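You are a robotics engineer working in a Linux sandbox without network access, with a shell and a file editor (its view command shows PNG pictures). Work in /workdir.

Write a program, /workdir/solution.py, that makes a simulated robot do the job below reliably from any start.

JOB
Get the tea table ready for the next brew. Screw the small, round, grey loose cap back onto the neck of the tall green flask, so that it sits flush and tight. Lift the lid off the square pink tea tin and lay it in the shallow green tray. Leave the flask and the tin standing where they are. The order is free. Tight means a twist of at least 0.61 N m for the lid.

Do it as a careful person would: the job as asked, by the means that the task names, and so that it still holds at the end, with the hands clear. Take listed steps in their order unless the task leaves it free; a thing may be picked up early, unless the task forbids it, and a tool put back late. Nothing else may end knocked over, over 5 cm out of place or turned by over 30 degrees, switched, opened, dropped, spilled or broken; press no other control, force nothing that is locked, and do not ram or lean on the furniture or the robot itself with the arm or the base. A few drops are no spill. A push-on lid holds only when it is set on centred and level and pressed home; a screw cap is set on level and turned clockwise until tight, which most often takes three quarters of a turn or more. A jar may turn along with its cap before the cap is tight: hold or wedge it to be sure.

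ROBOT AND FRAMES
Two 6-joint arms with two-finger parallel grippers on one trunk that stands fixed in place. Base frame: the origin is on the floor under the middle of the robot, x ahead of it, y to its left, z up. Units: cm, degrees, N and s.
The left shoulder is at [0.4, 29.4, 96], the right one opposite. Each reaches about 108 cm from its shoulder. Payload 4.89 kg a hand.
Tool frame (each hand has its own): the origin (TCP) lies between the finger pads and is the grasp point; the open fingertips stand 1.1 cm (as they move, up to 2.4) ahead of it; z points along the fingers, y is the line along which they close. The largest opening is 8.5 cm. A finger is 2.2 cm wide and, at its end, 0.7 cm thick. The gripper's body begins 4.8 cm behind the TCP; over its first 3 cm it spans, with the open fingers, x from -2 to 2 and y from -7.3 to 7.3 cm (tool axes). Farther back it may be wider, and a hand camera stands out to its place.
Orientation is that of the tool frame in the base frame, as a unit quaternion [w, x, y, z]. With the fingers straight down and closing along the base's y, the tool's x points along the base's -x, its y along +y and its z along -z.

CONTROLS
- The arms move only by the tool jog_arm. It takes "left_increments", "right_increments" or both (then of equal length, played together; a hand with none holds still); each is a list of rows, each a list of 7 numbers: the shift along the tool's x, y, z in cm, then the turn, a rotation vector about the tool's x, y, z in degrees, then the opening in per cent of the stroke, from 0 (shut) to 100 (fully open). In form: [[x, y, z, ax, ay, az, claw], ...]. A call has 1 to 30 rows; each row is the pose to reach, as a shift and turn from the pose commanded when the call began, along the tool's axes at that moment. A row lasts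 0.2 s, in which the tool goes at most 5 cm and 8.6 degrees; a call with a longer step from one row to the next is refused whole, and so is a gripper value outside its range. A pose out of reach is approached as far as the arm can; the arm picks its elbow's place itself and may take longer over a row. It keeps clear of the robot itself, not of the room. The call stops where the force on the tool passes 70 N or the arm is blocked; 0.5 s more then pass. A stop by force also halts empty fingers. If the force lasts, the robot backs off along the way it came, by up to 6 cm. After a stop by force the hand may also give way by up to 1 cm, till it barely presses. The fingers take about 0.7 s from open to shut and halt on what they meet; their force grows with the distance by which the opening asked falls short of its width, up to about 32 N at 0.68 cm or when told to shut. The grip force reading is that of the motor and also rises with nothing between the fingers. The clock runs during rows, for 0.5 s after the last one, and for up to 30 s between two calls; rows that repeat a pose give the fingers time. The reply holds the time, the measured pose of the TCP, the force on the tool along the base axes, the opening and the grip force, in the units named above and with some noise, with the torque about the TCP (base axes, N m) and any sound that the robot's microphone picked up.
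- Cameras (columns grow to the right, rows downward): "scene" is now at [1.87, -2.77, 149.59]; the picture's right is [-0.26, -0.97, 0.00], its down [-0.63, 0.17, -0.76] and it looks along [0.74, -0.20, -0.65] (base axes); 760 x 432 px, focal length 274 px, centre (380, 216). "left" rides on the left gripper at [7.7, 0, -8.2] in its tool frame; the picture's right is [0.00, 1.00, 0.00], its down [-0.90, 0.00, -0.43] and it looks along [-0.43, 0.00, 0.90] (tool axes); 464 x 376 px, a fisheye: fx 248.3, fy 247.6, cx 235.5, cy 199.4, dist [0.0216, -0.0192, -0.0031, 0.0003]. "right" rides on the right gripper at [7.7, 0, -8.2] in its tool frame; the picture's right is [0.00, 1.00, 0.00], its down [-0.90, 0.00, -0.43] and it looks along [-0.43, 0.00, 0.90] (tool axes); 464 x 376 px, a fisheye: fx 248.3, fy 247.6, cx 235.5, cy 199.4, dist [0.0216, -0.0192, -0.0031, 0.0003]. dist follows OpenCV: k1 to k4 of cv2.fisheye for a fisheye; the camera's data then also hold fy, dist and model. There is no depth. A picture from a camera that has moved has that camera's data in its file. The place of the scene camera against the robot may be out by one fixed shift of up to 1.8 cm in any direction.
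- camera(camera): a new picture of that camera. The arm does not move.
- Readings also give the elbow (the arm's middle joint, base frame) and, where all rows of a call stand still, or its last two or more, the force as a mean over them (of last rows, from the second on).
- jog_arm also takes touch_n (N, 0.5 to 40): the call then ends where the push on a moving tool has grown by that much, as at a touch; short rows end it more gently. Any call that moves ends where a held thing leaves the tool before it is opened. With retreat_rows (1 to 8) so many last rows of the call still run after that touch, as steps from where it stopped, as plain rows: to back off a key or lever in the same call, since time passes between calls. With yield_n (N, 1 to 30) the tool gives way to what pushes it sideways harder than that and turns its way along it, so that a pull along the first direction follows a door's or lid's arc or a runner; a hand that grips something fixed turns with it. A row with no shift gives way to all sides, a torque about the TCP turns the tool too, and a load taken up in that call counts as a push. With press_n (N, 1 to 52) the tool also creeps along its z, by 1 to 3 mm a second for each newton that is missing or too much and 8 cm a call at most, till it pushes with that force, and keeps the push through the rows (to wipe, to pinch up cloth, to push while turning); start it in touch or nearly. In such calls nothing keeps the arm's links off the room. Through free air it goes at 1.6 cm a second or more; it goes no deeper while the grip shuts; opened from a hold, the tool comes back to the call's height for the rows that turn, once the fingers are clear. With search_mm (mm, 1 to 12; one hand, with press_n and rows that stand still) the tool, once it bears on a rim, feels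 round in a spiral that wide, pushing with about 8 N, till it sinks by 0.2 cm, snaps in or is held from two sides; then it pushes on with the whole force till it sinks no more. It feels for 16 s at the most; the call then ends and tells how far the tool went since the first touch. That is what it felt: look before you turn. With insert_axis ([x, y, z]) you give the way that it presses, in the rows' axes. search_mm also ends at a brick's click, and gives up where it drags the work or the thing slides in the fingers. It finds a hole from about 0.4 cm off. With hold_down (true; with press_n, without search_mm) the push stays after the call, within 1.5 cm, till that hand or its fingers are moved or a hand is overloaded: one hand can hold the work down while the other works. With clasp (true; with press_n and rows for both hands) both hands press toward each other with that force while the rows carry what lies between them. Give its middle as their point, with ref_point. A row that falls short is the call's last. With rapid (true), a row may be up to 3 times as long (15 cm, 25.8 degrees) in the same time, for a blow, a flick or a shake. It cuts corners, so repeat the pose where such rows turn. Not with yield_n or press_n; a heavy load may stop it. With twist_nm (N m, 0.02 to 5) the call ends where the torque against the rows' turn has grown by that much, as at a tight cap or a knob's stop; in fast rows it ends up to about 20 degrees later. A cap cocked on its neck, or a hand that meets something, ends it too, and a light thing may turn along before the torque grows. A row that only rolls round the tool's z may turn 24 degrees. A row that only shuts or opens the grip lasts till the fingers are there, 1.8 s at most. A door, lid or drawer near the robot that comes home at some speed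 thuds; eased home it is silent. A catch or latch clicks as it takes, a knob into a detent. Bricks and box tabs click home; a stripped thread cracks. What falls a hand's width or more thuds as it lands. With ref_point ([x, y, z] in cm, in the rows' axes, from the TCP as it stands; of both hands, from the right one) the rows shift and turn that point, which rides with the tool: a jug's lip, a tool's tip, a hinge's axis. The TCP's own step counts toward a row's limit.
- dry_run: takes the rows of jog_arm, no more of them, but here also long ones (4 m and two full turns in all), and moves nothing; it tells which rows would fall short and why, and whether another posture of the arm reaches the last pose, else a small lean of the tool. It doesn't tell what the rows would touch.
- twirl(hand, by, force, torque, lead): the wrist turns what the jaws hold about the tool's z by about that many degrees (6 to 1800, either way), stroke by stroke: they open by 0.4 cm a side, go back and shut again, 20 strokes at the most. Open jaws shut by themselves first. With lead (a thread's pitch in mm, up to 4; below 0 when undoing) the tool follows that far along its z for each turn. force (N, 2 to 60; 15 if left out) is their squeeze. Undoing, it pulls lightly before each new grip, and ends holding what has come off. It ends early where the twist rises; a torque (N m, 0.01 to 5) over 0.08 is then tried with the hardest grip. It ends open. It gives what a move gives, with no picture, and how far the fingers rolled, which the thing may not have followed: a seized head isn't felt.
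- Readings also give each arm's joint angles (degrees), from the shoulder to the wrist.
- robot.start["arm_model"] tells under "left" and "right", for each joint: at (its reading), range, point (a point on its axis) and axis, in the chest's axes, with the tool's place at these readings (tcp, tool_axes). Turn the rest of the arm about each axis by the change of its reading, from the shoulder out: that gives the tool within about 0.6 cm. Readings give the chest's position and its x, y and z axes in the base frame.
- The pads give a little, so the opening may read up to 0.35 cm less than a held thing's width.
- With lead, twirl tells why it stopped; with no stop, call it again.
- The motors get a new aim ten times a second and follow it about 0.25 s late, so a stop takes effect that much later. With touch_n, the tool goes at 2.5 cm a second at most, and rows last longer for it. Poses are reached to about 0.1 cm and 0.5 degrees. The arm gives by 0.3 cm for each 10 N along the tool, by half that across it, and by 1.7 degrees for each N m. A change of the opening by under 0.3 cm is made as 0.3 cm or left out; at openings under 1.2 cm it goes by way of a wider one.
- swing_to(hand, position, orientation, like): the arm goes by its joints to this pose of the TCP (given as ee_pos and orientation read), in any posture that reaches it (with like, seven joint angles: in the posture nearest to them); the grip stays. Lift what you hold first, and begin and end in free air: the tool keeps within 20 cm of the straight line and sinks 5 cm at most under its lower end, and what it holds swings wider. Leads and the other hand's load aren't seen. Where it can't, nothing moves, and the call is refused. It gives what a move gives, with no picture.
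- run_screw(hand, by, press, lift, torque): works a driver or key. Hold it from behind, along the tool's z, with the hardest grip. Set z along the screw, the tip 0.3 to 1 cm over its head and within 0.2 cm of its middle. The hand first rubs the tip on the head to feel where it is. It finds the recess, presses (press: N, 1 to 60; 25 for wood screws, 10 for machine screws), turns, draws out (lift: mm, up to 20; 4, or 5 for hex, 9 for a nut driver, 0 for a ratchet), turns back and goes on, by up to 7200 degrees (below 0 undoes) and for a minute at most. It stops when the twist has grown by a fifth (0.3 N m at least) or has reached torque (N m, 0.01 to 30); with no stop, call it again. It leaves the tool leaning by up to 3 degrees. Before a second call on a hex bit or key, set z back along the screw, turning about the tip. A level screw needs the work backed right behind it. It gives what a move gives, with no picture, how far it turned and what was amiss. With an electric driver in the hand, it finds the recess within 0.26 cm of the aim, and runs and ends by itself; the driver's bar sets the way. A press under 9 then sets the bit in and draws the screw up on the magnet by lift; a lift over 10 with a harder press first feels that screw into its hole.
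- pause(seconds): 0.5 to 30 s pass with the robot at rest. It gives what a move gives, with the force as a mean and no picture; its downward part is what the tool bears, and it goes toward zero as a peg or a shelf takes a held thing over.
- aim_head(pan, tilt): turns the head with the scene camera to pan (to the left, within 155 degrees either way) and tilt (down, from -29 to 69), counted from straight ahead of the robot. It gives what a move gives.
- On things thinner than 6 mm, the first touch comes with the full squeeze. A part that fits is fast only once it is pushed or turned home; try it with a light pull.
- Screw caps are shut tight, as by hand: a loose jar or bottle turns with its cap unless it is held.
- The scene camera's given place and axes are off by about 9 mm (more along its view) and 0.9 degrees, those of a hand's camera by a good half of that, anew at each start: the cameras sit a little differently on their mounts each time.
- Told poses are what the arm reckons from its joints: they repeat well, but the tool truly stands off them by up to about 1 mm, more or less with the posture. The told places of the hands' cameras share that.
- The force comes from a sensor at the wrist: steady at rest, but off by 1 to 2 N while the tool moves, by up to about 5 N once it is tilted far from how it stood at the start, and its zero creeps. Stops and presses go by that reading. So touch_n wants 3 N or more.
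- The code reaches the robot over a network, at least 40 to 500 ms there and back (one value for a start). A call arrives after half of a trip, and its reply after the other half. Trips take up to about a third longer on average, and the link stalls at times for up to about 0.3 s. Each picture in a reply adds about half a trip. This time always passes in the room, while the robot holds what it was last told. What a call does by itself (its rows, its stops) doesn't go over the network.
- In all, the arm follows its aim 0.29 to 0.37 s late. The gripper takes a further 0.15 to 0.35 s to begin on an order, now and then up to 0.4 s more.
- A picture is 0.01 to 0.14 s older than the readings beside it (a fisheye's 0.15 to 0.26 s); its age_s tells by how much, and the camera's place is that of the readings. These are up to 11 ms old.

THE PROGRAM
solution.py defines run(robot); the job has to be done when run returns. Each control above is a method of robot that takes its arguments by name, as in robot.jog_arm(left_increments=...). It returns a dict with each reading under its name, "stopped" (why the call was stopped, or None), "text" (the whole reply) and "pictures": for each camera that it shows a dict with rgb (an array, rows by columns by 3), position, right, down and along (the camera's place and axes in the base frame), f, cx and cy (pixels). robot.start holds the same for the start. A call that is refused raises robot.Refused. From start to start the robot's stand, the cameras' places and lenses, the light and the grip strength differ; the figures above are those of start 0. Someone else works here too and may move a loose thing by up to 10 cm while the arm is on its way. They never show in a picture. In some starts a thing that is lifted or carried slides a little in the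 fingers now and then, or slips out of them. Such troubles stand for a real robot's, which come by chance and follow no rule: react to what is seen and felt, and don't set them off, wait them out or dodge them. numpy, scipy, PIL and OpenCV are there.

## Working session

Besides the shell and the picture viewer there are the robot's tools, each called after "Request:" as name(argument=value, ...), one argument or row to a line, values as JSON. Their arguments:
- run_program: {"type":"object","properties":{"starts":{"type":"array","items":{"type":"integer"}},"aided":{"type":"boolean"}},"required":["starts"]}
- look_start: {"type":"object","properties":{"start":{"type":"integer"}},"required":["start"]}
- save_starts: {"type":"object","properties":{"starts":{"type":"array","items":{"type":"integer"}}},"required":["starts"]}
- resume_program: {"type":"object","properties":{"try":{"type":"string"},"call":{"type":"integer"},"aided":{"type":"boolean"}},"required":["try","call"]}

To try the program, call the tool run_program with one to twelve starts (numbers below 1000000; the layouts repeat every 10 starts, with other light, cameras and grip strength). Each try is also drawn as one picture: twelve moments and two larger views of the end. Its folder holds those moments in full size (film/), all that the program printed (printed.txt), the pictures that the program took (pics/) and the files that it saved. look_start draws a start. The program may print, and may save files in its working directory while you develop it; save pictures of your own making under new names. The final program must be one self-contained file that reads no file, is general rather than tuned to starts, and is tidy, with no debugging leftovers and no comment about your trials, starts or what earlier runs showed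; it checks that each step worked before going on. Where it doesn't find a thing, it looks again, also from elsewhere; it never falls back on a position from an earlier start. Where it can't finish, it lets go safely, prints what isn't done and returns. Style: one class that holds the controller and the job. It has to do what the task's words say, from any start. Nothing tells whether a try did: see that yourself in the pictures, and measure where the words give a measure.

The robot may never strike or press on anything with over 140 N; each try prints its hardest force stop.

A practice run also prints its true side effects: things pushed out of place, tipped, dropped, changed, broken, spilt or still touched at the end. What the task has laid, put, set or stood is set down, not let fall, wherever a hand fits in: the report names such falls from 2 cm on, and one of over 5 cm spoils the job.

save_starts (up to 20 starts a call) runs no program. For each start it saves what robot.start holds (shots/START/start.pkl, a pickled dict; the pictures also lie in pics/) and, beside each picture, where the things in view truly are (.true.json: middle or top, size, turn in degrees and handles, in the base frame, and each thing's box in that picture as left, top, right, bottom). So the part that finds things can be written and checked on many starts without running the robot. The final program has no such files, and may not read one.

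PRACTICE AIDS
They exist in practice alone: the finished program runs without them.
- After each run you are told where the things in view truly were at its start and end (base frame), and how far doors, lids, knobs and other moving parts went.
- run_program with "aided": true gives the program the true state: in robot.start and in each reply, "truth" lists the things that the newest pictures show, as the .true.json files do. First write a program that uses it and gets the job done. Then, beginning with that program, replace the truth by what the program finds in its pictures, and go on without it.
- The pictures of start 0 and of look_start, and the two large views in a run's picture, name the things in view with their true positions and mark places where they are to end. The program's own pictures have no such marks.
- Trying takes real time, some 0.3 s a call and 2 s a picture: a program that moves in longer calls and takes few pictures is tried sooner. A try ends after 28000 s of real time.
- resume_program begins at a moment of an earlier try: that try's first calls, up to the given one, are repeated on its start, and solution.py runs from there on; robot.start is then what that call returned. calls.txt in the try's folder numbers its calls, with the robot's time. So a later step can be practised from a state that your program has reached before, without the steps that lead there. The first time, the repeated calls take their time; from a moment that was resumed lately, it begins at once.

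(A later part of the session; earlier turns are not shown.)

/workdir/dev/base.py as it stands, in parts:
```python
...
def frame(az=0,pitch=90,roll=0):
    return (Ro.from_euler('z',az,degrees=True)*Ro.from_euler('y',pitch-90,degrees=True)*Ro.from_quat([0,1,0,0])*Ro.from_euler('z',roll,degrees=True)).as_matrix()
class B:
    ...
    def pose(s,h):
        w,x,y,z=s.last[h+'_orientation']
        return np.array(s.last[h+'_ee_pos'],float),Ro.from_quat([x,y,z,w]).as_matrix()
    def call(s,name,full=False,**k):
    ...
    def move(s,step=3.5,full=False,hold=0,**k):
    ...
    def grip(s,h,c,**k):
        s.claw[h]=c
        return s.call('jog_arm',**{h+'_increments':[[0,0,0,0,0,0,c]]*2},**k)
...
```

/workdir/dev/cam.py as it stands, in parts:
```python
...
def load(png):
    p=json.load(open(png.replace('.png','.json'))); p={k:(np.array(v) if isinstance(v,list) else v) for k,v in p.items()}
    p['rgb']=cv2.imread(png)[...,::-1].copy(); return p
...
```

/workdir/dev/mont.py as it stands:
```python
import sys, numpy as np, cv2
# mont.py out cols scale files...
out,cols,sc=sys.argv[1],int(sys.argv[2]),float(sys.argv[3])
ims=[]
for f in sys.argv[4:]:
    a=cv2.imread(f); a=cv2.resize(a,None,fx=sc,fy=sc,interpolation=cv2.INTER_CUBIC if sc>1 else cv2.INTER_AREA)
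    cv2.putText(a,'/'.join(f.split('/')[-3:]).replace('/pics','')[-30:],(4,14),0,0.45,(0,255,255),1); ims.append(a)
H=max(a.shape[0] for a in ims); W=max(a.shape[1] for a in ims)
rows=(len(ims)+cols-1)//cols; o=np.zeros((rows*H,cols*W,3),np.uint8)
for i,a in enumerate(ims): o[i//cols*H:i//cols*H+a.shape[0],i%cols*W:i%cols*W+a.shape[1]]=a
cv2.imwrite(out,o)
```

Request:
resume_program(
  try="runs/008_start0",
  call=23,
  aided=true,
)

```text
start 0: the program ran to its end; ended at 66 s after 42 calls; force stops 0; side effects: tea flask is still touched; tea flask/cap is still touched; picture: runs/009_start0/film.png
truly, at the start (base frame, cm): tea flask middle [75.0, -15.0, 92.9], turned 0.0 degrees; tea tin middle [77.0, 5.0, 85.6], turned 0.0 degrees
truly, at the end (base frame, cm): tea flask middle [75.0, -15.0, 92.9], turned -2.0 degrees; tea tin middle [77.0, 5.0, 85.6], turned 0.0 degrees; lid middle [75.0, -15.0, 105.2], turned -101.0 degrees; lid middle [77.0, 5.0, 90.7], turned 0.0 degrees; mug middle [100.0, -3.0, 84.7], turned 20.0 degrees; first aid drawer middle [72.0, -14.5, 66.8], slid to 0.0 (shut 0.0, open 31.2); mug middle [103.0, 10.0, 84.7], turned -20.0 degrees; kit tray middle [73.0, 22.0, 81.5], turned 0.0 degrees
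truly, parts that move: first aid drawer slides from 0 (shut) to 312 (open) mm: 0 at the start, 0 to 0 on the way, 0 at the end
32.0
--30 camera {'camera': 'right'} t None stopped None pics ['right']
    L [74.85, -14.95, 102.5] [3.4, 0.0, 23.4] -0.75 7.16 31.3 R 106.35 [1.4, 1.0, 13.5] 0.59 134.8 TRUE [(-1.0, 105.8), (-101.0, 106.2)]
--31 jog_arm {'press_n': 15} t 61.4 stopped None pics []
     right [75.0, -14.98, 106.27] [0.006, 0.899, 0.438, 0.004] F [2.6, 2.3, 13.7] T [-0.2, 0.01, 0.96] w 5.68 g 31.4
--32 camera {'camera': 'right'} t None stopped None pics ['right']
    L [74.85, -14.96, 102.5] [3.2, -0.4, 23.1] -0.75 7.16 31.5 R 106.27 [2.6, 2.3, 13.7] 0.96 139.2 TRUE [(-1.0, 105.8), (-101.0, 106.2)]
--33 jog_arm {'press_n': 15} t 62.5 stopped None pics []
     right [74.95, -15.06, 106.18] [0.005, 0.919, 0.393, 0.005] F [-1.6, -1.4, 13.0] T [-0.05, 0.04, 0.68] w 5.76 g 32.2
--34 camera {'camera': 'right'} t None stopped None pics ['right']
    L [74.86, -14.95, 102.51] [4.1, 0.7, 23.3] -0.83 7.16 31.1 R 106.18 [-1.6, -1.4, 13.0] 0.68 144.7 TRUE [(-2.0, 105.8), (-101.0, 106.1)]
--35 jog_arm {'press_n': 15} t 63.4 stopped None pics []
     right [75.04, -14.98, 106.13] [0.005, 0.935, 0.354, 0.006] F [3.9, 2.1, 13.2] T [-0.09, 0.02, 0.75] w 5.8 g 31.8
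--36 camera {'camera': 'right'} t None stopped None pics ['right']
    L [74.85, -14.96, 102.51] [2.7, -0.3, 23.2] -0.84 7.16 31.0 R 106.13 [3.9, 2.1, 13.2] 0.75 149.6 TRUE [(-2.0, 105.8), (-101.0, 106.2)]
--37 jog_arm {'press_n': 15} t 64.4 stopped None pics []
     right [75.04, -15.0, 105.99] [0.004, 0.951, 0.308, 0.006] F [0.3, 0.8, 11.9] T [0.01, -0.01, 0.48] w 5.76 g 31.6
--38 camera {'camera': 'right'} t None stopped None pics ['right']
    L [74.85, -14.96, 102.51] [4.0, -0.1, 23.6] -0.91 7.16 31.7 R 105.99 [0.3, 0.8, 11.9] 0.48 155.1 TRUE [(-2.0, 105.8), (-101.0, 106.1)]
--39 jog_arm {'press_n': 15} t 65.3 stopped None pics []
     right [75.0, -15.01, 105.88] [0.001, 0.962, 0.271, 0.005] F [-0.6, -0.6, 12.1] T [0.05, 0.02, 0.71] w 5.72 g 31.5
--40 camera {'camera': 'right'} t None stopped None pics ['right']
    L [74.86, -14.95, 102.51] [3.6, 0.0, 23.4] -0.77 7.16 31.4 R 105.88 [-0.6, -0.6, 12.1] 0.71 159.4 TRUE [(-2.0, 105.8), (-101.0, 106.1)]
--41 jog_arm {'press_n': 15} t 66.3 stopped None pics []
     right [75.02, -15.02, 105.79] [0.002, 0.973, 0.232, 0.008] F [1.1, -1.1, 12.8] T [0.03, 0.02, 0.99] w 5.72 g 31.1
--42 camera {'camera': 'right'} t None stopped None pics ['right']
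    L [74.85, -14.95, 102.51] [3.7, 0.0, 23.2] -0.79 7.16 30.7 R 105.79 [1.1, -1.1, 12.8] 0.99 164.1 TRUE [(-2.0, 105.8), (-101.0, 106.1)]
```

```bash
cd /workdir; R=$(ls -d runs/* | tail -1); grep -e '  L ' -e '|' $R/printed.txt | cut -c1-200
```

```text
    L [74.91, -14.97, 102.49] [2.7, -0.3, 14.0] -0.21 7.16 16.9 R 106.81 [2.0, -2.4, 8.6] 0.01 76.0 TRUE [(0.0, 105.8), (-65.0, 106.2)]
    L [74.9, -14.97, 102.49] [2.3, -0.5, 13.9] -0.24 7.16 31.0 R 106.81 [2.2, -1.9, 7.5] -0.04 76.1 TRUE [(0.0, 105.8), (-65.0, 106.2)]
    L [74.89, -14.96, 102.49] [4.0, -0.7, 22.7] -0.02 7.16 31.2 R 106.81 [2.2, -1.7, 7.2] -0.01 76.1 TRUE [(0.0, 105.8), (-65.0, 106.2)]
    L [74.89, -14.96, 102.49] [4.4, -0.9, 22.6] 0.15 7.16 31.1 R 106.81 [-1.5, -2.0, 13.0] 0.02 80.7 TRUE [(0.0, 105.8), (-69.0, 106.2)]
    L [74.89, -14.95, 102.49] [3.0, -0.4, 22.5] -0.26 7.16 30.9 R 106.8 [2.6, -2.5, 14.3] 0.23 85.6 TRUE [(0.0, 105.8), (-74.0, 106.2)]
    L [74.89, -14.95, 102.49] [3.4, -0.2, 22.2] -0.19 7.16 31.0 R 106.79 [0.1, -2.9, 14.3] 0.43 90.2 TRUE [(0.0, 105.8), (-79.0, 106.2)]
    L [74.89, -14.95, 102.49] [4.3, -0.6, 22.9] -0.26 7.16 31.1 R 106.79 [-1.3, -3.3, 15.9] 0.64 94.6 TRUE [(0.0, 105.8), (-83.0, 106.2)]
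    L [74.88, -14.94, 102.49] [3.5, 0.2, 22.9] -0.44 7.16 31.3 R 106.78 [-1.5, -3.2, 13.7] 0.79 99.5 TRUE [(-1.0, 105.8), (-88.0, 106.2)]
    L [74.87, -14.94, 102.49] [3.8, 0.1, 22.9] -0.54 7.16 30.6 R 106.78 [-1.0, -2.7, 15.7] 0.97 104.0 TRUE [(-1.0, 105.8), (-92.0, 106.2)]
    L [74.87, -14.94, 102.49] [3.7, 0.4, 23.1] -0.63 7.16 31.0 R 106.74 [-1.1, -2.8, 12.6] 1.13 108.8 TRUE [(-1.0, 105.8), (-95.0, 106.2)]
    L [74.86, -14.94, 102.5] [3.5, 0.5, 23.1] -0.69 7.16 31.4 R 106.7 [0.2, -1.3, 14.8] 1.12 114.1 TRUE [(-1.0, 105.8), (-100.0, 106.1)]
    L [74.86, -14.95, 102.5] [3.8, -0.5, 23.0] -0.71 7.16 31.1 R 106.65 [1.5, 1.8, 13.7] 0.82 119.4 TRUE [(-1.0, 105.8), (-101.0, 106.2)]
    L [74.85, -14.94, 102.5] [3.4, -0.1, 23.0] -0.6 7.16 31.3 R 106.47 [0.9, 0.8, 11.8] 0.54 124.8 TRUE [(-1.0, 105.8), (-101.0, 106.1)]
    L [74.85, -14.95, 102.5] [2.9, 0.0, 22.7] -0.8 7.16 31.5 R 106.4 [3.3, 3.3, 13.0] 0.64 130.0 TRUE [(-1.0, 105.8), (-101.0, 106.2)]
    L [74.85, -14.95, 102.5] [3.4, 0.0, 23.4] -0.75 7.16 31.3 R 106.35 [1.4, 1.0, 13.5] 0.59 134.8 TRUE [(-1.0, 105.8), (-101.0, 106.2)]
    L [74.85, -14.96, 102.5] [3.2, -0.4, 23.1] -0.75 7.16 31.5 R 106.27 [2.6, 2.3, 13.7] 0.96 139.2 TRUE [(-1.0, 105.8), (-101.0, 106.2)]
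    L [74.86, -14.95, 102.51] [4.1, 0.7, 23.3] -0.83 7.16 31.1 R 106.18 [-1.6, -1.4, 13.0] 0.68 144.7 TRUE [(-2.0, 105.8), (-101.0, 106.1)]
    L [74.85, -14.96, 102.51] [2.7, -0.3, 23.2] -0.84 7.16 31.0 R 106.13 [3.9, 2.1, 13.2] 0.75 149.6 TRUE [(-2.0, 105.8), (-101.0, 106.2)]
    L [74.85, -14.96, 102.51] [4.0, -0.1, 23.6] -0.91 7.16 31.7 R 105.99 [0.3, 0.8, 11.9] 0.48 155.1 TRUE [(-2.0, 105.8), (-101.0, 106.1)]
    L [74.86, -14.95, 102.51] [3.6, 0.0, 23.4] -0.77 7.16 31.4 R 105.88 [-0.6, -0.6, 12.1] 0.71 159.4 TRUE [(-2.0, 105.8), (-101.0, 106.1)]
    L [74.85, -14.95, 102.51] [3.7, 0.0, 23.2] -0.79 7.16 30.7 R 105.79 [1.1, -1.1, 12.8] 0.99 164.1 TRUE [(-2.0, 105.8), (-101.0, 106.1)]
```

```bash
cd /workdir; cat > dev/e9.py <<'E'
def tr(b,c='left'):
    t=b.call('camera',camera=c)['truth']; r=b.last
    print('    L',r['left_ee_pos'],r['left_force'],r['left_torque'],r['left_gripper_width'],'R',r['right_ee_pos'],r['right_force'],r['right_gripper_width'],'TRUE',[(x['centre'],x['yaw'],x['tilt']) for x in t if x.get('size',[0])[0] in (8.2,7.4)])
def run(robot):
    b=B(robot)
    F=np.array([75,-15.]);T=np.array([77,5.]);C=np.array([80,-30.]); Y=np.array([73,22.])
    R=frame(0,33); a=np.array([1.,0,0]); G=np.r_[T,85.7]-a*1.8
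    b.move(left=([*T,100],frame()),right=(G-a*18+[0,0,14],R))
    for d in (0.35,-0.25,0.15,0.0):
        b.move(left=([T[0],T[1]+d,93.6],frame()))
        r=b.move(left=([T[0],T[1]+d,91.4],frame()),touch_n=4,step=.3)
        if r['stopped']: b.call('jog_arm',left_increments=[[0,0,0,0,0,0,100]]*4,press_n=6)
        tr(b)
        if d: b.call('jog_arm',left_increments=[[0,0,-2,0,0,0,100]])
    b.grip('left',0); tr(b)
    b.move(right=(G-a*9,R))
    b.move(right=(G,R),touch_n=6); tr(b,'right')
    b.grip('right',0); tr(b,'right')
    for i in range(10):
        b.call('jog_arm',left_increments=[[0,0,-0.3,0,0,0,0]]*2); tr(b)
    b.move(left=([*T,100],frame())); tr(b)
    b.grip('right',100)
    b.move(left=([*Y,90],frame(-90)),right=(G-a*9,R)); tr(b,'right'); tr(b)
    b.move(left=([*Y,83.5],frame(-90))); tr(b)
    b.move(left=([*Y,81],frame(-90)),touch_n=4,step=.3); tr(b)
    b.grip('left',100); tr(b)
    b.move(left=([*Y,100],frame(-90))); tr(b)
E
cat dev/base.py dev/e9.py > solution.py
```

```text
(no output)
```

Request:
run_program(
  starts=[0],
  aided=true,
)

```text
start 0: the program ran to its end; ended at 57 s after 59 calls; force stops 0; side effects: none; picture: runs/010_start0/film.png
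truly, at the start (base frame, cm): tea flask middle [75.0, -15.0, 92.9], turned 0.0 degrees; tea tin middle [77.0, 5.0, 85.6], turned 0.0 degrees
truly, at the end (base frame, cm): tea flask middle [75.0, -15.0, 92.9], turned 0.0 degrees; tea tin middle [77.0, 5.0, 85.6], turned 0.0 degrees; lid middle [73.0, 22.1, 81.3], turned -90.0 degrees; kit tray middle [73.0, 22.0, 81.5], turned 0.0 degrees; first aid drawer middle [72.0, -14.5, 66.8], slid to 0.0 (shut 0.0, open 31.2); mug middle [101.0, 23.0, 84.7], turned -60.0 degrees; mug middle [100.0, -3.0, 84.7], turned 20.0 degrees; kettle switch middle [78.3, 51.3, 83.8], turned to 0.0 degrees (shut 0.0, open 14.0); mug middle [103.0, 10.0, 84.7], turned -20.0 degrees; kettle middle [88.0, 53.7, 91.4], turned -90.0 degrees; kettle lid middle [88.1, 56.5, 101.5], turned to -0.0 degrees (shut 0.0, open 82.0); lid middle [80.0, -30.0, 80.9], turned 0.0 degrees; tea drawer middle [72.0, 44.5, 66.8], slid to 0.0 (shut 0.0, open 31.2); kettle base middle [88.0, 56.8, 81.1], turned -90.0 degrees
truly, parts that move: first aid drawer slides from 0 (shut) to 312 (open) mm: 0 at the start, 0 to 0 on the way, 0 at the end; tea drawer slides from 0 (shut) to 312 (open) mm: 0 at the start, 0 to 0 on the way, 0 at the end; kettle switch turns from 0 (shut) to 14 (open) degrees: 0 at the start, 0 to 0 on the way, 0 at the end; kettle lid turns from 0 (shut) to 82 (open) degrees: -0 at the start, -0 to -0 on the way, -0 at the end
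, -0.6] T [-0.09, -0.13, -0.2] w 8.52 g 0.1
--50 camera {'camera': 'right'} t None stopped None pics ['right']
    L [73.02, 22.0, 90.02] [-0.1, -0.3, 0.0] [0.06, -0.02, 0.01] 8.16 R [66.26, 5.0, 85.69] [-0.5, 1.5, -0.6] 8.52 TRUE [([77.0, 5.0, 85.6], 0.0, 0), ([73.1, 22.1, 89.3], -90.0, 1)]
--51 camera {'camera': 'left'} t None stopped None pics ['left']
    L [73.02, 22.0, 90.02] [-0.1, -0.3, 0.0] [0.06, -0.02, 0.01] 8.16 R [66.26, 5.0, 85.69] [-0.5, 1.5, -0.6] 8.52 TRUE [([77.0, 5.0, 85.6], 0.0, 0), ([73.1, 22.1, 89.3], -90.0, 1)]
--52 jog_arm {} t 51.3 stopped None pics []
     left [73.02, 22.01, 83.47] [0.0, 0.708, 0.706, 0.002] F [-0.6, -0.2, 0.0] T [0.04, -0.1, 0.02] w 8.16 g 31.1
--53 camera {'camera': 'left'} t None stopped None pics ['left']
    L [73.02, 22.01, 83.47] [-0.6, -0.2, 0.0] [0.04, -0.1, 0.02] 8.16 R [66.26, 4.99, 85.69] [-0.8, 0.9, -0.4] 8.52 TRUE [([77.0, 5.0, 85.6], 0.0, 0), ([73.1, 22.1, 82.8], -90.0, 1)]
--54 jog_arm {'touch_n': 4} t 53.4 stopped stopped in row 8 (left hand): the force on the tool changed by as much as was asked; the commanded pose now lies on the row's line, as far along as the tool got pics []
     left [73.0, 22.01, 82.07] [0.0, 0.708, 0.706, 0.001] F [0.1, 0.2, 0.1] T [-0.01, 0.02, 0.0] w 8.16 g 31.4
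     | stopped in row 8 (left hand): the force on the tool changed by as much as was asked; the commanded pose now lies on the row's line, as far along as the tool got
--55 camera {'camera': 'left'} t None stopped None pics ['left']
    L [73.0, 22.01, 82.07] [0.1, 0.2, 0.1] [-0.01, 0.02, 0.0] 8.16 R [66.26, 5.0, 85.69] [-0.8, 1.2, -0.6] 8.52 TRUE [([77.0, 5.0, 85.6], 0.0, 0), ([73.0, 22.1, 81.3], -90.0, 1)]
--56 jog_arm {} t 55.0 stopped None pics []
     left [73.0, 22.02, 82.07] [0.002, 0.708, 0.706, -0.002] F [-0.5, 0.1, -0.4] T [-0.01, -0.06, 0.01] w 8.52 g 0.0
--57 camera {'camera': 'left'} t None stopped None pics ['left']
    L [73.0, 22.02, 82.07] [-0.5, 0.1, -0.4] [-0.01, -0.06, 0.01] 8.52 R [66.26, 4.99, 85.69] [-0.9, 0.7, -0.9] 8.52 TRUE [([77.0, 5.0, 85.6], 0.0, 0), ([73.0, 22.1, 81.3], -90.0, 0)]
--58 jog_arm {} t 57.1 stopped None pics []
     left [73.03, 21.96, 99.98] [-0.003, 0.705, 0.709, 0.001] F [0.5, -0.5, -0.7] T [0.08, 0.07, -0.01] w 8.52 g 0.0
--59 camera {'camera': 'left'} t None stopped None pics ['left']
    L [73.03, 21.96, 99.98] [0.5, -0.5, -0.7] [0.08, 0.07, -0.01] 8.52 R [66.27, 5.0, 85.68] [-1.3, 1.1, -0.8] 8.52 TRUE [([77.0, 5.0, 85.6], 0.0, 0), ([73.0, 22.1, 81.3], -90.0, 0)]
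```

```bash
cd /workdir; R=$(ls -d runs/* | tail -1); grep -e '  L ' -e '|' $R/printed.txt | cut -c1-230; python3 dev/mont.py m.png 4 0.9 $(ls $R/pics/*.png | grep -v -e 000_ -e scene | sed -n '4p;6p;7p;18,20p;22p;24p')
```

```text
     | stopped in row 7 (left hand): the force on the tool changed by as much as was asked; the commanded pose now lies on the row's line, as far along as the tool got
    L [76.96, 5.24, 92.26] [-0.4, -0.3, 5.5] [-0.3, 0.0, -0.01] 8.56 R [57.17, 5.04, 99.69] [-0.9, 0.5, -0.6] 8.52 TRUE [([77.0, 5.0, 85.6], 0.0, 0), ([77.0, 5.0, 90.7], 0.0, 0)]
     | stopped in row 8 (left hand): the force on the tool changed by as much as was asked; the commanded pose now lies on the row's line, as far along as the tool got
    L [77.01, 4.75, 92.14] [0.2, 1.5, 5.1] [0.33, 0.05, 0.0] 8.52 R [57.17, 5.05, 99.69] [-1.0, 0.3, -0.4] 8.52 TRUE [([77.0, 5.0, 85.6], 0.0, 0), ([77.0, 5.0, 90.7], 0.0, 0)]
    L [77.01, 5.16, 91.41] [-0.6, -0.7, 0.2] [0.1, -0.1, 0.01] 8.52 R [57.19, 5.04, 99.68] [-1.1, 0.4, -0.2] 8.52 TRUE [([77.0, 5.0, 85.6], 0.0, 0), ([77.0, 5.0, 90.7], 0.0, 0)]
    L [77.04, 5.01, 91.39] [0.1, -0.5, -0.4] [0.08, -0.01, 0.0] 8.52 R [57.18, 5.05, 99.68] [-1.3, 0.7, -0.6] 8.52 TRUE [([77.0, 5.0, 85.6], 0.0, 0), ([77.0, 5.0, 90.7], 0.0, 0)]
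    L [77.04, 5.01, 91.44] [0.0, -0.7, -0.3] [0.09, -0.02, 0.01] 8.16 R [57.19, 5.04, 99.68] [-1.1, 0.3, -0.8] 8.52 TRUE [([77.0, 5.0, 85.6], 0.0, 0), ([77.0, 5.0, 90.7], 0.0, 0)]
    L [77.04, 5.01, 91.44] [-0.4, -0.4, -0.4] [0.08, 0.0, 0.01] 8.16 R [75.18, 5.02, 85.73] [-1.3, 0.9, -0.4] 8.52 TRUE [([77.0, 5.0, 85.6], 0.0, 0), ([77.0, 5.0, 90.7], 0.0, 0)]
    L [77.05, 5.02, 91.44] [-0.1, 0.5, -0.1] [0.05, -0.04, 0.08] 8.16 R [75.15, 4.98, 85.75] [-1.1, 0.6, -0.4] 7.36 TRUE [([77.0, 5.0, 85.6], 0.0, 0), ([77.0, 5.0, 90.7], 0.0, 0)]
    L [77.02, 5.02, 91.54] [0.0, 0.8, -5.8] [-0.07, -0.03, 0.06] 8.16 R [75.15, 4.98, 85.86] [-0.6, 0.8, 1.8] 7.36 TRUE [([77.0, 5.0, 85.8], 0.0, 0), ([77.0, 5.0, 90.8], 0.0, 0)]
     | heard: pop
    L [77.05, 5.01, 92.04] [0.5, -0.6, -0.7] [0.11, 0.06, -0.01] 8.16 R [75.13, 4.97, 85.76] [-1.3, 0.8, -0.6] 7.36 TRUE [([77.0, 5.0, 85.6], 0.0, 0), ([77.0, 5.0, 91.3], 0.0, 0)]
    L [77.07, 4.98, 92.33] [-0.4, -0.5, -0.7] [0.07, -0.07, -0.02] 8.16 R [75.14, 4.97, 85.76] [-1.1, 0.6, -0.4] 7.36 TRUE [([77.0, 5.0, 85.6], 0.0, 0), ([77.0, 5.0, 91.6], 0.0, 0)]
    L [77.07, 5.01, 92.65] [-0.1, -0.1, -0.1] [0.05, -0.01, 0.01] 8.16 R [75.14, 4.97, 85.76] [-1.1, 0.5, -0.7] 7.36 TRUE [([77.0, 5.0, 85.6], 0.0, 0), ([77.0, 5.0, 91.9], 0.0, 0)]
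    L [77.05, 5.0, 92.92] [0.3, 0.2, -0.3] [-0.01, 0.05, -0.01] 8.16 R [75.14, 4.97, 85.76] [-1.3, 1.0, -0.5] 7.36 TRUE [([77.0, 5.0, 85.6], 0.0, 0), ([77.0, 5.0, 92.2], 0.0, 0)]
    L [77.06, 5.0, 93.21] [0.3, 0.1, -0.8] [0.0, 0.03, -0.02] 8.16 R [75.14, 4.97, 85.76] [-1.1, 0.4, -0.7] 7.36 TRUE [([77.0, 5.0, 85.6], 0.0, 0), ([77.0, 5.0, 92.5], 0.0, 0)]
    L [77.07, 5.01, 93.53] [-0.3, -0.4, -0.5] [0.06, -0.03, -0.03] 8.16 R [75.14, 4.97, 85.76] [-1.3, 1.0, -0.6] 7.36 TRUE [([77.0, 5.0, 85.6], 0.0, 0), ([77.0, 5.0, 92.8], 0.0, 0)]
    L [77.06, 5.0, 93.82] [-0.1, 0.2, -0.5] [-0.03, -0.01, -0.02] 8.16 R [75.14, 4.97, 85.76] [-1.1, 0.9, -0.4] 7.36 TRUE [([77.0, 5.0, 85.6], 0.0, 0), ([77.0, 5.0, 93.1], 0.0, 0)]
    L [77.05, 4.99, 94.13] [0.1, -0.3, -0.5] [0.06, 0.0, 0.0] 8.16 R [75.14, 4.97, 85.76] [-1.4, 0.7, -0.3] 7.36 TRUE [([77.0, 5.0, 85.6], 0.0, 0), ([77.0, 5.0, 93.4], 0.0, 0)]
    L [77.07, 4.98, 94.42] [0.2, 0.3, -0.5] [-0.04, 0.03, -0.03] 8.16 R [75.14, 4.97, 85.76] [-1.0, 0.5, -0.7] 7.36 TRUE [([77.0, 5.0, 85.6], 0.0, 0), ([77.0, 5.0, 93.7], 0.0, 0)]
    L [76.98, 5.04, 100.01] [0.4, 0.1, -1.2] [-0.01, 0.06, -0.01] 8.16 R [75.14, 4.97, 85.76] [-1.0, 0.7, -0.4] 7.36 TRUE [([77.0, 5.0, 85.6], 0.0, 0), ([76.9, 5.0, 99.3], 0.0, 0)]
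    L [73.02, 22.0, 90.02] [-0.1, -0.3, 0.0] [0.06, -0.02, 0.01] 8.16 R [66.26, 5.0, 85.69] [-0.5, 1.5, -0.6] 8.52 TRUE [([77.0, 5.0, 85.6], 0.0, 0), ([73.1, 22.1, 89.3], -90.0, 1)]
    L [73.02, 22.0, 90.02] [-0.1, -0.3, 0.0] [0.06, -0.02, 0.01] 8.16 R [66.26, 5.0, 85.69] [-0.5, 1.5, -0.6] 8.52 TRUE [([77.0, 5.0, 85.6], 0.0, 0), ([73.1, 22.1, 89.3], -90.0, 1)]
    L [73.02, 22.01, 83.47] [-0.6, -0.2, 0.0] [0.04, -0.1, 0.02] 8.16 R [66.26, 4.99, 85.69] [-0.8, 0.9, -0.4] 8.52 TRUE [([77.0, 5.0, 85.6], 0.0, 0), ([73.1, 22.1, 82.8], -90.0, 1)]
     | stopped in row 8 (left hand): the force on the tool changed by as much as was asked; the commanded pose now lies on the row's line, as far along as the tool got
    L [73.0, 22.01, 82.07] [0.1, 0.2, 0.1] [-0.01, 0.02, 0.0] 8.16 R [66.26, 5.0, 85.69] [-0.8, 1.2, -0.6] 8.52 TRUE [([77.0, 5.0, 85.6], 0.0, 0), ([73.0, 22.1, 81.3], -90.0, 1)]
    L [73.0, 22.02, 82.07] [-0.5, 0.1, -0.4] [-0.01, -0.06, 0.01] 8.52 R [66.26, 4.99, 85.69] [-0.9, 0.7, -0.9] 8.52 TRUE [([77.0, 5.0, 85.6], 0.0, 0), ([73.0, 22.1, 81.3], -90.0, 0)]
    L [73.03, 21.96, 99.98] [0.5, -0.5, -0.7] [0.08, 0.07, -0.01] 8.52 R [66.27, 5.0, 85.68] [-1.3, 1.1, -0.8] 8.52 TRUE [([77.0, 5.0, 85.6], 0.0, 0), ([73.0, 22.1, 81.3], -90.0, 0)]
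```

View /workdir/m.png

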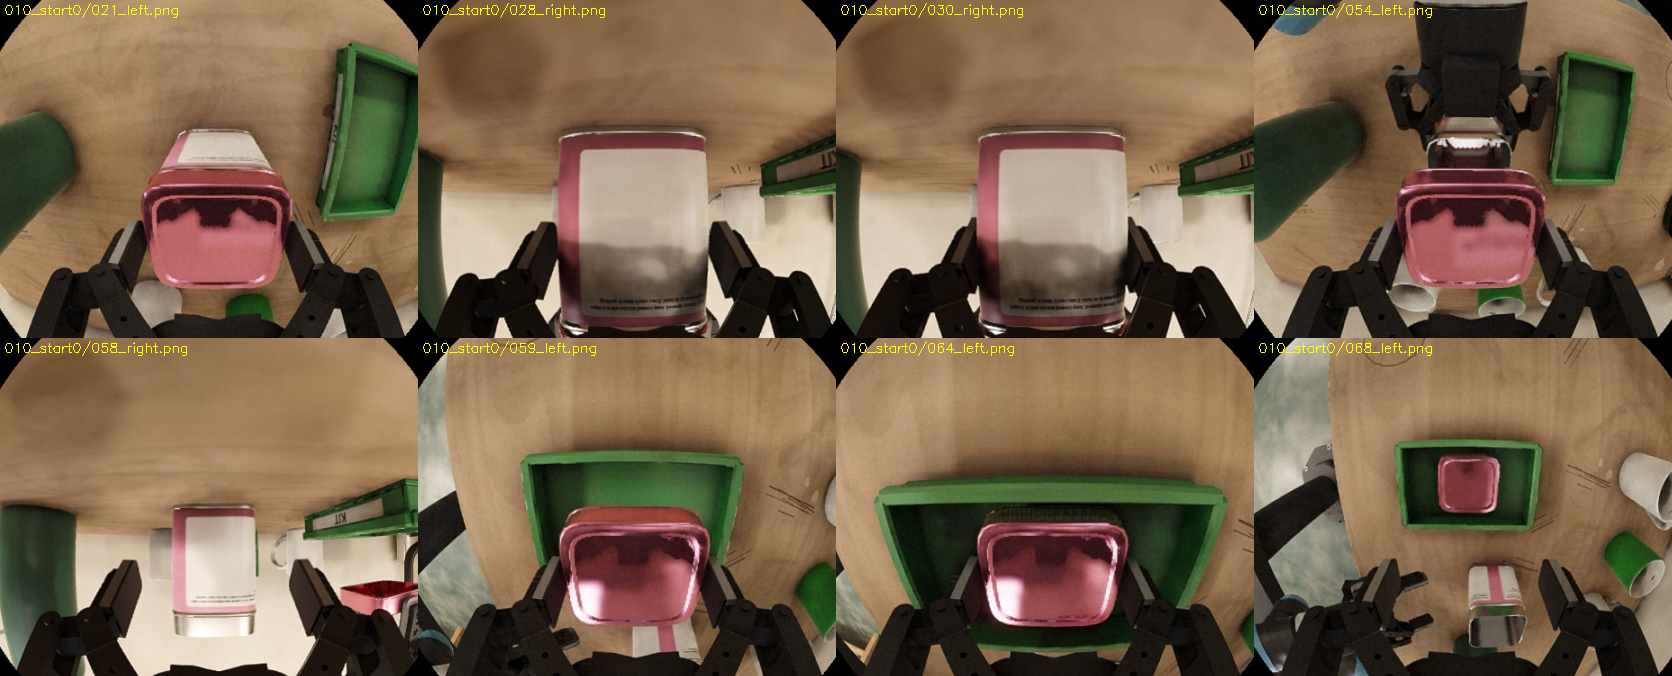

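```bash
cd /workdir; cat > dev/e10.py <<'E'
def run(robot):
    b=B(robot); log=[]
    def shot(c,tag):
        r=b.call('camera',camera=c); log.append(dict(cam=c,tag=tag,pic=r['pictures'][c],truth=r['truth'],pose=b.pose(c) if c!='scene' else None)); return r['truth']
    th=robot.start['truth']
    F=np.array([t for t in th if t['name']=='tea flask'][0]['centre'][:2]); T=F+[2,20]; C=F+[5,-15]; Y=F+[-2,37]
    for k,(x,y,z,az,p) in enumerate([(55,22,120,0,90),(66,24,116,-60,90),(66,24,116,70,90),(66,24,117,0,110),(52,22,118,0,65)]):
        b.move(left=([x,y,z],frame(az,p)),right=([x,-y,z],frame(-az,p)),hold=1)
        shot('left',f'cal{k}'); shot('right',f'cal{k}')
    b.call('aim_head',pan=0,tilt=40); shot('scene','scene')
    b.move(left=([*Y,108],frame()),right=([*F,113],frame()),hold=1)
    shot('left','tray'); shot('right','flask')
    b.move(left=([*Y,98],frame(-90)),right=([F[0]+3,F[1],111],frame()),hold=1)
    shot('left','tray2'); shot('right','flask2')
    b.move(left=([*T,104],frame()),right=([*C,112],frame()),hold=1)
    shot('left','tin'); shot('right','cap')
    b.move(left=([*T,95.5],frame()),right=([*C,90],frame()),hold=1)
    shot('left','tin2'); shot('right','cap2')
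    pickle.dump(log,open('log.pkl','wb'))
E
cat dev/base.py dev/e10.py | sed 's/^        print(f.--.*$/        pass/; s/^                    print(.    .,h.*$/                    pass/' > solution.py
```

```text
(no output)
```

Request:
run_program(
  starts=[1,2,3,4,5,6,7,8,9,13],
  aided=true,
)

```text
start 1: the program ran to its end; ended at 41 s after 29 calls; force stops 0; side effects: none; picture: runs/011_start1/film.png
truly, at the start (base frame, cm): tea flask middle [70.0, -10.0, 92.9], turned 0.0 degrees; tea tin middle [72.0, 10.0, 85.6], turned 0.0 degrees; lid middle [72.0, 10.0, 90.7], turned 0.0 degrees; kit tray middle [68.0, 27.0, 81.5], turned 0.0 degrees
truly, at the end (base frame, cm): tea flask middle [70.0, -10.0, 92.9], turned 0.0 degrees; tea tin middle [72.0, 10.0, 85.6], turned 0.0 degrees; lid middle [72.0, 10.0, 90.7], turned 0.0 degrees; lid middle [75.0, -25.0, 80.9], turned 0.0 degrees; kit tray middle [68.0, 27.0, 81.5], turned 0.0 degrees; mug middle [95.0, 2.0, 84.7], turned 20.0 degrees; mug middle [98.0, 15.0, 84.7], turned -20.0 degrees; first aid drawer middle [67.0, -9.5, 66.8], slid to 0.0 (shut 0.0, open 31.2); mug middle [96.0, 28.0, 84.7], turned -60.0 degrees
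truly, parts that move: kettle lid turns from 0 (shut) to 82 (open) degrees: -0 at the start, -0 to -0 on the way, -0 at the end; kettle switch turns from 0 (shut) to 14 (open) degrees: 0 at the start, 0 to 0 on the way, 0 at the end; tea drawer slides from 0 (shut) to 312 (open) mm: 0 at the start, 0 to 0 on the way, 0 at the end; first aid drawer slides from 0 (shut) to 312 (open) mm: 0 at the start, 0 to 0 on the way, 0 at the end

start 2: the program ran to its end; ended at 32 s after 29 calls; force stops 0; side effects: none; picture: runs/011_start2/film.png
truly, at the start (base frame, cm): tea flask middle [75.0, -10.0, 92.9], turned 0.0 degrees; tea tin middle [77.0, 10.0, 85.6], turned 0.0 degrees
truly, at the end (base frame, cm): tea flask middle [75.0, -10.0, 92.9], turned 0.0 degrees; tea tin middle [77.0, 10.0, 85.6], turned 0.0 degrees; lid middle [77.0, 10.0, 90.7], turned 0.0 degrees; lid middle [80.0, -25.0, 80.9], turned 0.0 degrees; kit tray middle [73.0, 27.0, 81.5], turned 0.0 degrees; mug middle [100.0, 2.0, 84.7], turned 20.0 degrees; mug middle [103.0, 15.0, 84.7], turned -20.0 degrees; first aid drawer middle [72.0, -9.5, 66.8], slid to 0.0 (shut 0.0, open 31.2); mug middle [101.0, 28.0, 84.7], turned -60.0 degrees
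truly, parts that move: kettle lid turns from 0 (shut) to 82 (open) degrees: -0 at the start, -0 to -0 on the way, -0 at the end; kettle switch turns from 0 (shut) to 14 (open) degrees: 0 at the start, 0 to 0 on the way, 0 at the end; tea drawer slides from 0 (shut) to 312 (open) mm: 0 at the start, 0 to 0 on the way, 0 at the end; first aid drawer slides from 0 (shut) to 312 (open) mm: 0 at the start, 0 to 0 on the way, 0 at the end

start 3: the program ran to its end; ended at 37 s after 29 calls; force stops 0; side effects: none; picture: runs/011_start3/film.png
truly, at the start (base frame, cm): tea flask middle [75.0, -15.0, 92.9], turned 0.0 degrees; tea tin middle [77.0, 5.0, 85.6], turned 0.0 degrees
truly, at the end (base frame, cm): tea flask middle [75.0, -15.0, 92.9], turned 0.0 degrees; tea tin middle [77.0, 5.0, 85.6], turned 0.0 degrees; lid middle [77.0, 5.0, 90.7], turned 0.0 degrees; lid middle [80.0, -30.0, 80.9], turned 0.0 degrees; kit tray middle [73.0, 22.0, 81.5], turned 0.0 degrees; mug middle [100.0, -3.0, 84.7], turned 20.0 degrees; mug middle [103.0, 10.0, 84.7], turned -20.0 degrees; first aid drawer middle [72.0, -14.5, 66.8], slid to 0.0 (shut 0.0, open 31.2); mug middle [101.0, 23.0, 84.7], turned -60.0 degrees
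truly, parts that move: kettle lid turns from 0 (shut) to 82 (open) degrees: -0 at the start, -0 to -0 on the way, -0 at the end; kettle switch turns from 0 (shut) to 14 (open) degrees: 0 at the start, 0 to 0 on the way, 0 at the end; tea drawer slides from 0 (shut) to 312 (open) mm: 0 at the start, 0 to 0 on the way, 0 at the end; first aid drawer slides from 0 (shut) to 312 (open) mm: 0 at the start, 0 to 0 on the way, 0 at the end

start 4: the program ran to its end; ended at 40 s after 29 calls; force stops 0; side effects: none; picture: runs/011_start4/film.png
truly, at the start (base frame, cm): tea flask middle [70.0, -10.0, 92.9], turned 0.0 degrees; tea tin middle [72.0, 10.0, 85.6], turned 0.0 degrees
truly, at the end (base frame, cm): tea flask middle [70.0, -10.0, 92.9], turned 0.0 degrees; tea tin middle [72.0, 10.0, 85.6], turned 0.0 degrees; lid middle [72.0, 10.0, 90.7], turned 0.0 degrees; lid middle [75.0, -25.0, 80.9], turned 0.0 degrees; kit tray middle [68.0, 27.0, 81.5], turned 0.0 degrees; mug middle [95.0, 2.0, 84.7], turned 20.0 degrees; mug middle [98.0, 15.0, 84.7], turned -20.0 degrees; first aid drawer middle [67.0, -9.5, 66.8], slid to 0.0 (shut 0.0, open 31.2); mug middle [96.0, 28.0, 84.7], turned -60.0 degrees
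truly, parts that move: kettle lid turns from 0 (shut) to 82 (open) degrees: -0 at the start, -0 to -0 on the way, -0 at the end; kettle switch turns from 0 (shut) to 14 (open) degrees: 0 at the start, 0 to 0 on the way, 0 at the end; tea drawer slides from 0 (shut) to 312 (open) mm: 0 at the start, 0 to 0 on the way, 0 at the end; first aid drawer slides from 0 (shut) to 312 (open) mm: 0 at the start, 0 to 0 on the way, 0 at the end

start 5: the program ran to its end; ended at 36 s after 29 calls; force stops 0; side effects: none; picture: runs/011_start5/film.png
truly, at the start (base frame, cm): tea flask middle [75.0, -10.0, 92.9], turned 0.0 degrees; tea tin middle [77.0, 10.0, 85.6], turned 0.0 degrees; lid middle [77.0, 10.0, 90.7], turned 0.0 degrees
truly, at the end (base frame, cm): tea flask middle [75.0, -10.0, 92.9], turned 0.0 degrees; tea tin middle [77.0, 10.0, 85.6], turned 0.0 degrees; lid middle [77.0, 10.0, 90.7], turned 0.0 degrees; lid middle [80.0, -25.0, 80.9], turned 0.0 degrees; kit tray middle [73.0, 27.0, 81.5], turned 0.0 degrees; mug middle [100.0, 2.0, 84.7], turned 20.0 degrees; mug middle [103.0, 15.0, 84.7], turned -20.0 degrees; first aid drawer middle [72.0, -9.5, 66.8], slid to 0.0 (shut 0.0, open 31.2); mug middle [101.0, 28.0, 84.7], turned -60.0 degrees
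truly, parts that move: kettle lid turns from 0 (shut) to 82 (open) degrees: -0 at the start, -0 to -0 on the way, -0 at the end; kettle switch turns from 0 (shut) to 14 (open) degrees: 0 at the start, 0 to 0 on the way, 0 at the end; tea drawer slides from 0 (shut) to 312 (open) mm: 0 at the start, 0 to 0 on the way, 0 at the end; first aid drawer slides from 0 (shut) to 312 (open) mm: 0 at the start, 0 to 0 on the way, 0 at the end

start 6: the program ran to its end; ended at 31 s after 29 calls; force stops 0; side effects: none; picture: runs/011_start6/film.png
truly, at the start (base frame, cm): tea flask middle [75.0, -15.0, 92.9], turned 0.0 degrees; tea tin middle [77.0, 5.0, 85.6], turned 0.0 degrees
truly, at the end (base frame, cm): tea flask middle [75.0, -15.0, 92.9], turned 0.0 degrees; tea tin middle [77.0, 5.0, 85.6], turned 0.0 degrees; lid middle [77.0, 5.0, 90.7], turned 0.0 degrees; lid middle [80.0, -30.0, 80.9], turned 0.0 degrees; kit tray middle [73.0, 22.0, 81.5], turned 0.0 degrees; mug middle [100.0, -3.0, 84.7], turned 20.0 degrees; mug middle [103.0, 10.0, 84.7], turned -20.0 degrees; first aid drawer middle [72.0, -14.5, 66.8], slid to 0.0 (shut 0.0, open 31.2); mug middle [101.0, 23.0, 84.7], turned -60.0 degrees
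truly, parts that move: kettle lid turns from 0 (shut) to 82 (open) degrees: -0 at the start, -0 to -0 on the way, -0 at the end; kettle switch turns from 0 (shut) to 14 (open) degrees: 0 at the start, 0 to 0 on the way, 0 at the end; tea drawer slides from 0 (shut) to 312 (open) mm: 0 at the start, 0 to 0 on the way, 0 at the end; first aid drawer slides from 0 (shut) to 312 (open) mm: 0 at the start, 0 to 0 on the way, 0 at the end

start 7: the program ran to its end; ended at 36 s after 29 calls; force stops 0; side effects: none; picture: runs/011_start7/film.png
truly, at the start (base frame, cm): tea flask middle [70.0, -10.0, 92.9], turned 0.0 degrees; tea tin middle [72.0, 10.0, 85.6], turned 0.0 degrees; lid middle [75.0, -25.0, 80.9], turned 0.0 degrees
truly, at the end (base frame, cm): tea flask middle [70.0, -10.0, 92.9], turned 0.0 degrees; tea tin middle [72.0, 10.0, 85.6], turned 0.0 degrees; lid middle [72.0, 10.0, 90.7], turned 0.0 degrees; lid middle [75.0, -25.0, 80.9], turned 0.0 degrees; kit tray middle [68.0, 27.0, 81.5], turned 0.0 degrees; mug middle [95.0, 2.0, 84.7], turned 20.0 degrees; mug middle [98.0, 15.0, 84.7], turned -20.0 degrees; first aid drawer middle [67.0, -9.5, 66.8], slid to 0.0 (shut 0.0, open 31.2); mug middle [96.0, 28.0, 84.7], turned -60.0 degrees
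truly, parts that move: kettle lid turns from 0 (shut) to 82 (open) degrees: -0 at the start, -0 to -0 on the way, -0 at the end; kettle switch turns from 0 (shut) to 14 (open) degrees: 0 at the start, 0 to 0 on the way, 0 at the end; tea drawer slides from 0 (shut) to 312 (open) mm: 0 at the start, 0 to 0 on the way, 0 at the end; first aid drawer slides from 0 (shut) to 312 (open) mm: 0 at the start, 0 to 0 on the way, 0 at the end

start 8: the program ran to its end; ended at 30 s after 29 calls; force stops 0; side effects: none; picture: runs/011_start8/film.png
truly, at the start (base frame, cm): tea flask middle [75.0, -10.0, 92.9], turned 0.0 degrees; tea tin middle [77.0, 10.0, 85.6], turned 0.0 degrees; lid middle [77.0, 10.0, 90.7], turned 0.0 degrees
truly, at the end (base frame, cm): tea flask middle [75.0, -10.0, 92.9], turned 0.0 degrees; tea tin middle [77.0, 10.0, 85.6], turned 0.0 degrees; lid middle [77.0, 10.0, 90.7], turned 0.0 degrees; lid middle [80.0, -25.0, 80.9], turned 0.0 degrees; kit tray middle [73.0, 27.0, 81.5], turned 0.0 degrees; mug middle [100.0, 2.0, 84.7], turned 20.0 degrees; mug middle [103.0, 15.0, 84.7], turned -20.0 degrees; first aid drawer middle [72.0, -9.5, 66.8], slid to 0.0 (shut 0.0, open 31.2); mug middle [101.0, 28.0, 84.7], turned -60.0 degrees
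truly, parts that move: kettle lid turns from 0 (shut) to 82 (open) degrees: -0 at the start, -0 to -0 on the way, -0 at the end; kettle switch turns from 0 (shut) to 14 (open) degrees: 0 at the start, 0 to 0 on the way, 0 at the end; tea drawer slides from 0 (shut) to 312 (open) mm: 0 at the start, 0 to 0 on the way, 0 at the end; first aid drawer slides from 0 (shut) to 312 (open) mm: 0 at the start, 0 to 0 on the way, 0 at the end

start 9: the program ran to its end; ended at 33 s after 29 calls; force stops 0; side effects: none; picture: runs/011_start9/film.png
truly, at the start (base frame, cm): tea flask middle [75.0, -15.0, 92.9], turned 0.0 degrees; tea tin middle [77.0, 5.0, 85.6], turned 0.0 degrees
truly, at the end (base frame, cm): tea flask middle [75.0, -15.0, 92.9], turned 0.0 degrees; tea tin middle [77.0, 5.0, 85.6], turned 0.0 degrees; lid middle [77.0, 5.0, 90.7], turned 0.0 degrees; lid middle [80.0, -30.0, 80.9], turned 0.0 degrees; kit tray middle [73.0, 22.0, 81.5], turned 0.0 degrees; mug middle [100.0, -3.0, 84.7], turned 20.0 degrees; mug middle [103.0, 10.0, 84.7], turned -20.0 degrees; first aid drawer middle [72.0, -14.5, 66.8], slid to 0.0 (shut 0.0, open 31.2); mug middle [101.0, 23.0, 84.7], turned -60.0 degrees
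truly, parts that move: kettle lid turns from 0 (shut) to 82 (open) degrees: -0 at the start, -0 to -0 on the way, -0 at the end; kettle switch turns from 0 (shut) to 14 (open) degrees: 0 at the start, 0 to 0 on the way, 0 at the end; tea drawer slides from 0 (shut) to 312 (open) mm: 0 at the start, 0 to 0 on the way, 0 at the end; first aid drawer slides from 0 (shut) to 312 (open) mm: 0 at the start, 0 to 0 on the way, 0 at the end

start 13: the program ran to its end; ended at 29 s after 29 calls; force stops 0; side effects: none; picture: runs/011_start13/film.png
truly, at the start (base frame, cm): tea flask middle [75.0, -15.0, 92.9], turned 0.0 degrees; tea tin middle [77.0, 5.0, 85.6], turned 0.0 degrees; lid middle [77.0, 5.0, 90.7], turned 0.0 degrees; kit tray middle [73.0, 22.0, 81.5], turned 0.0 degrees
truly, at the end (base frame, cm): tea flask middle [75.0, -15.0, 92.9], turned 0.0 degrees; tea tin middle [77.0, 5.0, 85.6], turned 0.0 degrees; lid middle [77.0, 5.0, 90.7], turned 0.0 degrees; lid middle [80.0, -30.0, 80.9], turned 0.0 degrees; kit tray middle [73.0, 22.0, 81.5], turned 0.0 degrees; mug middle [100.0, -3.0, 84.7], turned 20.0 degrees; mug middle [103.0, 10.0, 84.7], turned -20.0 degrees; first aid drawer middle [72.0, -14.5, 66.8], slid to 0.0 (shut 0.0, open 31.2); mug middle [101.0, 23.0, 84.7], turned -60.0 degrees
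truly, parts that move: kettle lid turns from 0 (shut) to 82 (open) degrees: -0 at the start, -0 to -0 on the way, -0 at the end; kettle switch turns from 0 (shut) to 14 (open) degrees: 0 at the start, 0 to 0 on the way, 0 at the end; tea drawer slides from 0 (shut) to 312 (open) mm: 0 at the start, 0 to 0 on the way, 0 at the end; first aid drawer slides from 0 (shut) to 312 (open) mm: 0 at the start, 0 to 0 on the way, 0 at the end
```

```bash
cd /workdir; cat > dev/showlog.py <<'E'
import sys,pickle,numpy as np,cv2
ims=[]
for s in sys.argv[2:]:
    log=pickle.load(open(f'runs/011_start{s}/log.pkl','rb'))
    for e in log:
        if e['cam'][0]+e['tag'] in sys.argv[1].split(','):
            a=e['pic']['rgb'][...,::-1].copy(); cv2.putText(a,f"{s} {e['cam']} {e['tag']}",(80,14),0,.5,(0,255,255),1); ims.append(cv2.resize(a,None,fx=.75,fy=.75,interpolation=cv2.INTER_AREA))
c=5
while len(ims)%c: ims.append(ims[0]*0)
cv2.imwrite('m.png',np.vstack([np.hstack(ims[i:i+c]) for i in range(0,len(ims),c)]))
E
python3 dev/showlog.py lcal0,rcal0,lcal1,rcal1,lcal2,rcal2,lcal3,rcal3,lcal4,rcal4,ltray,ltray2,ltin,ltin2,rcap,rcap2,rflask,rflask2 13
```

```text
(no output)
```

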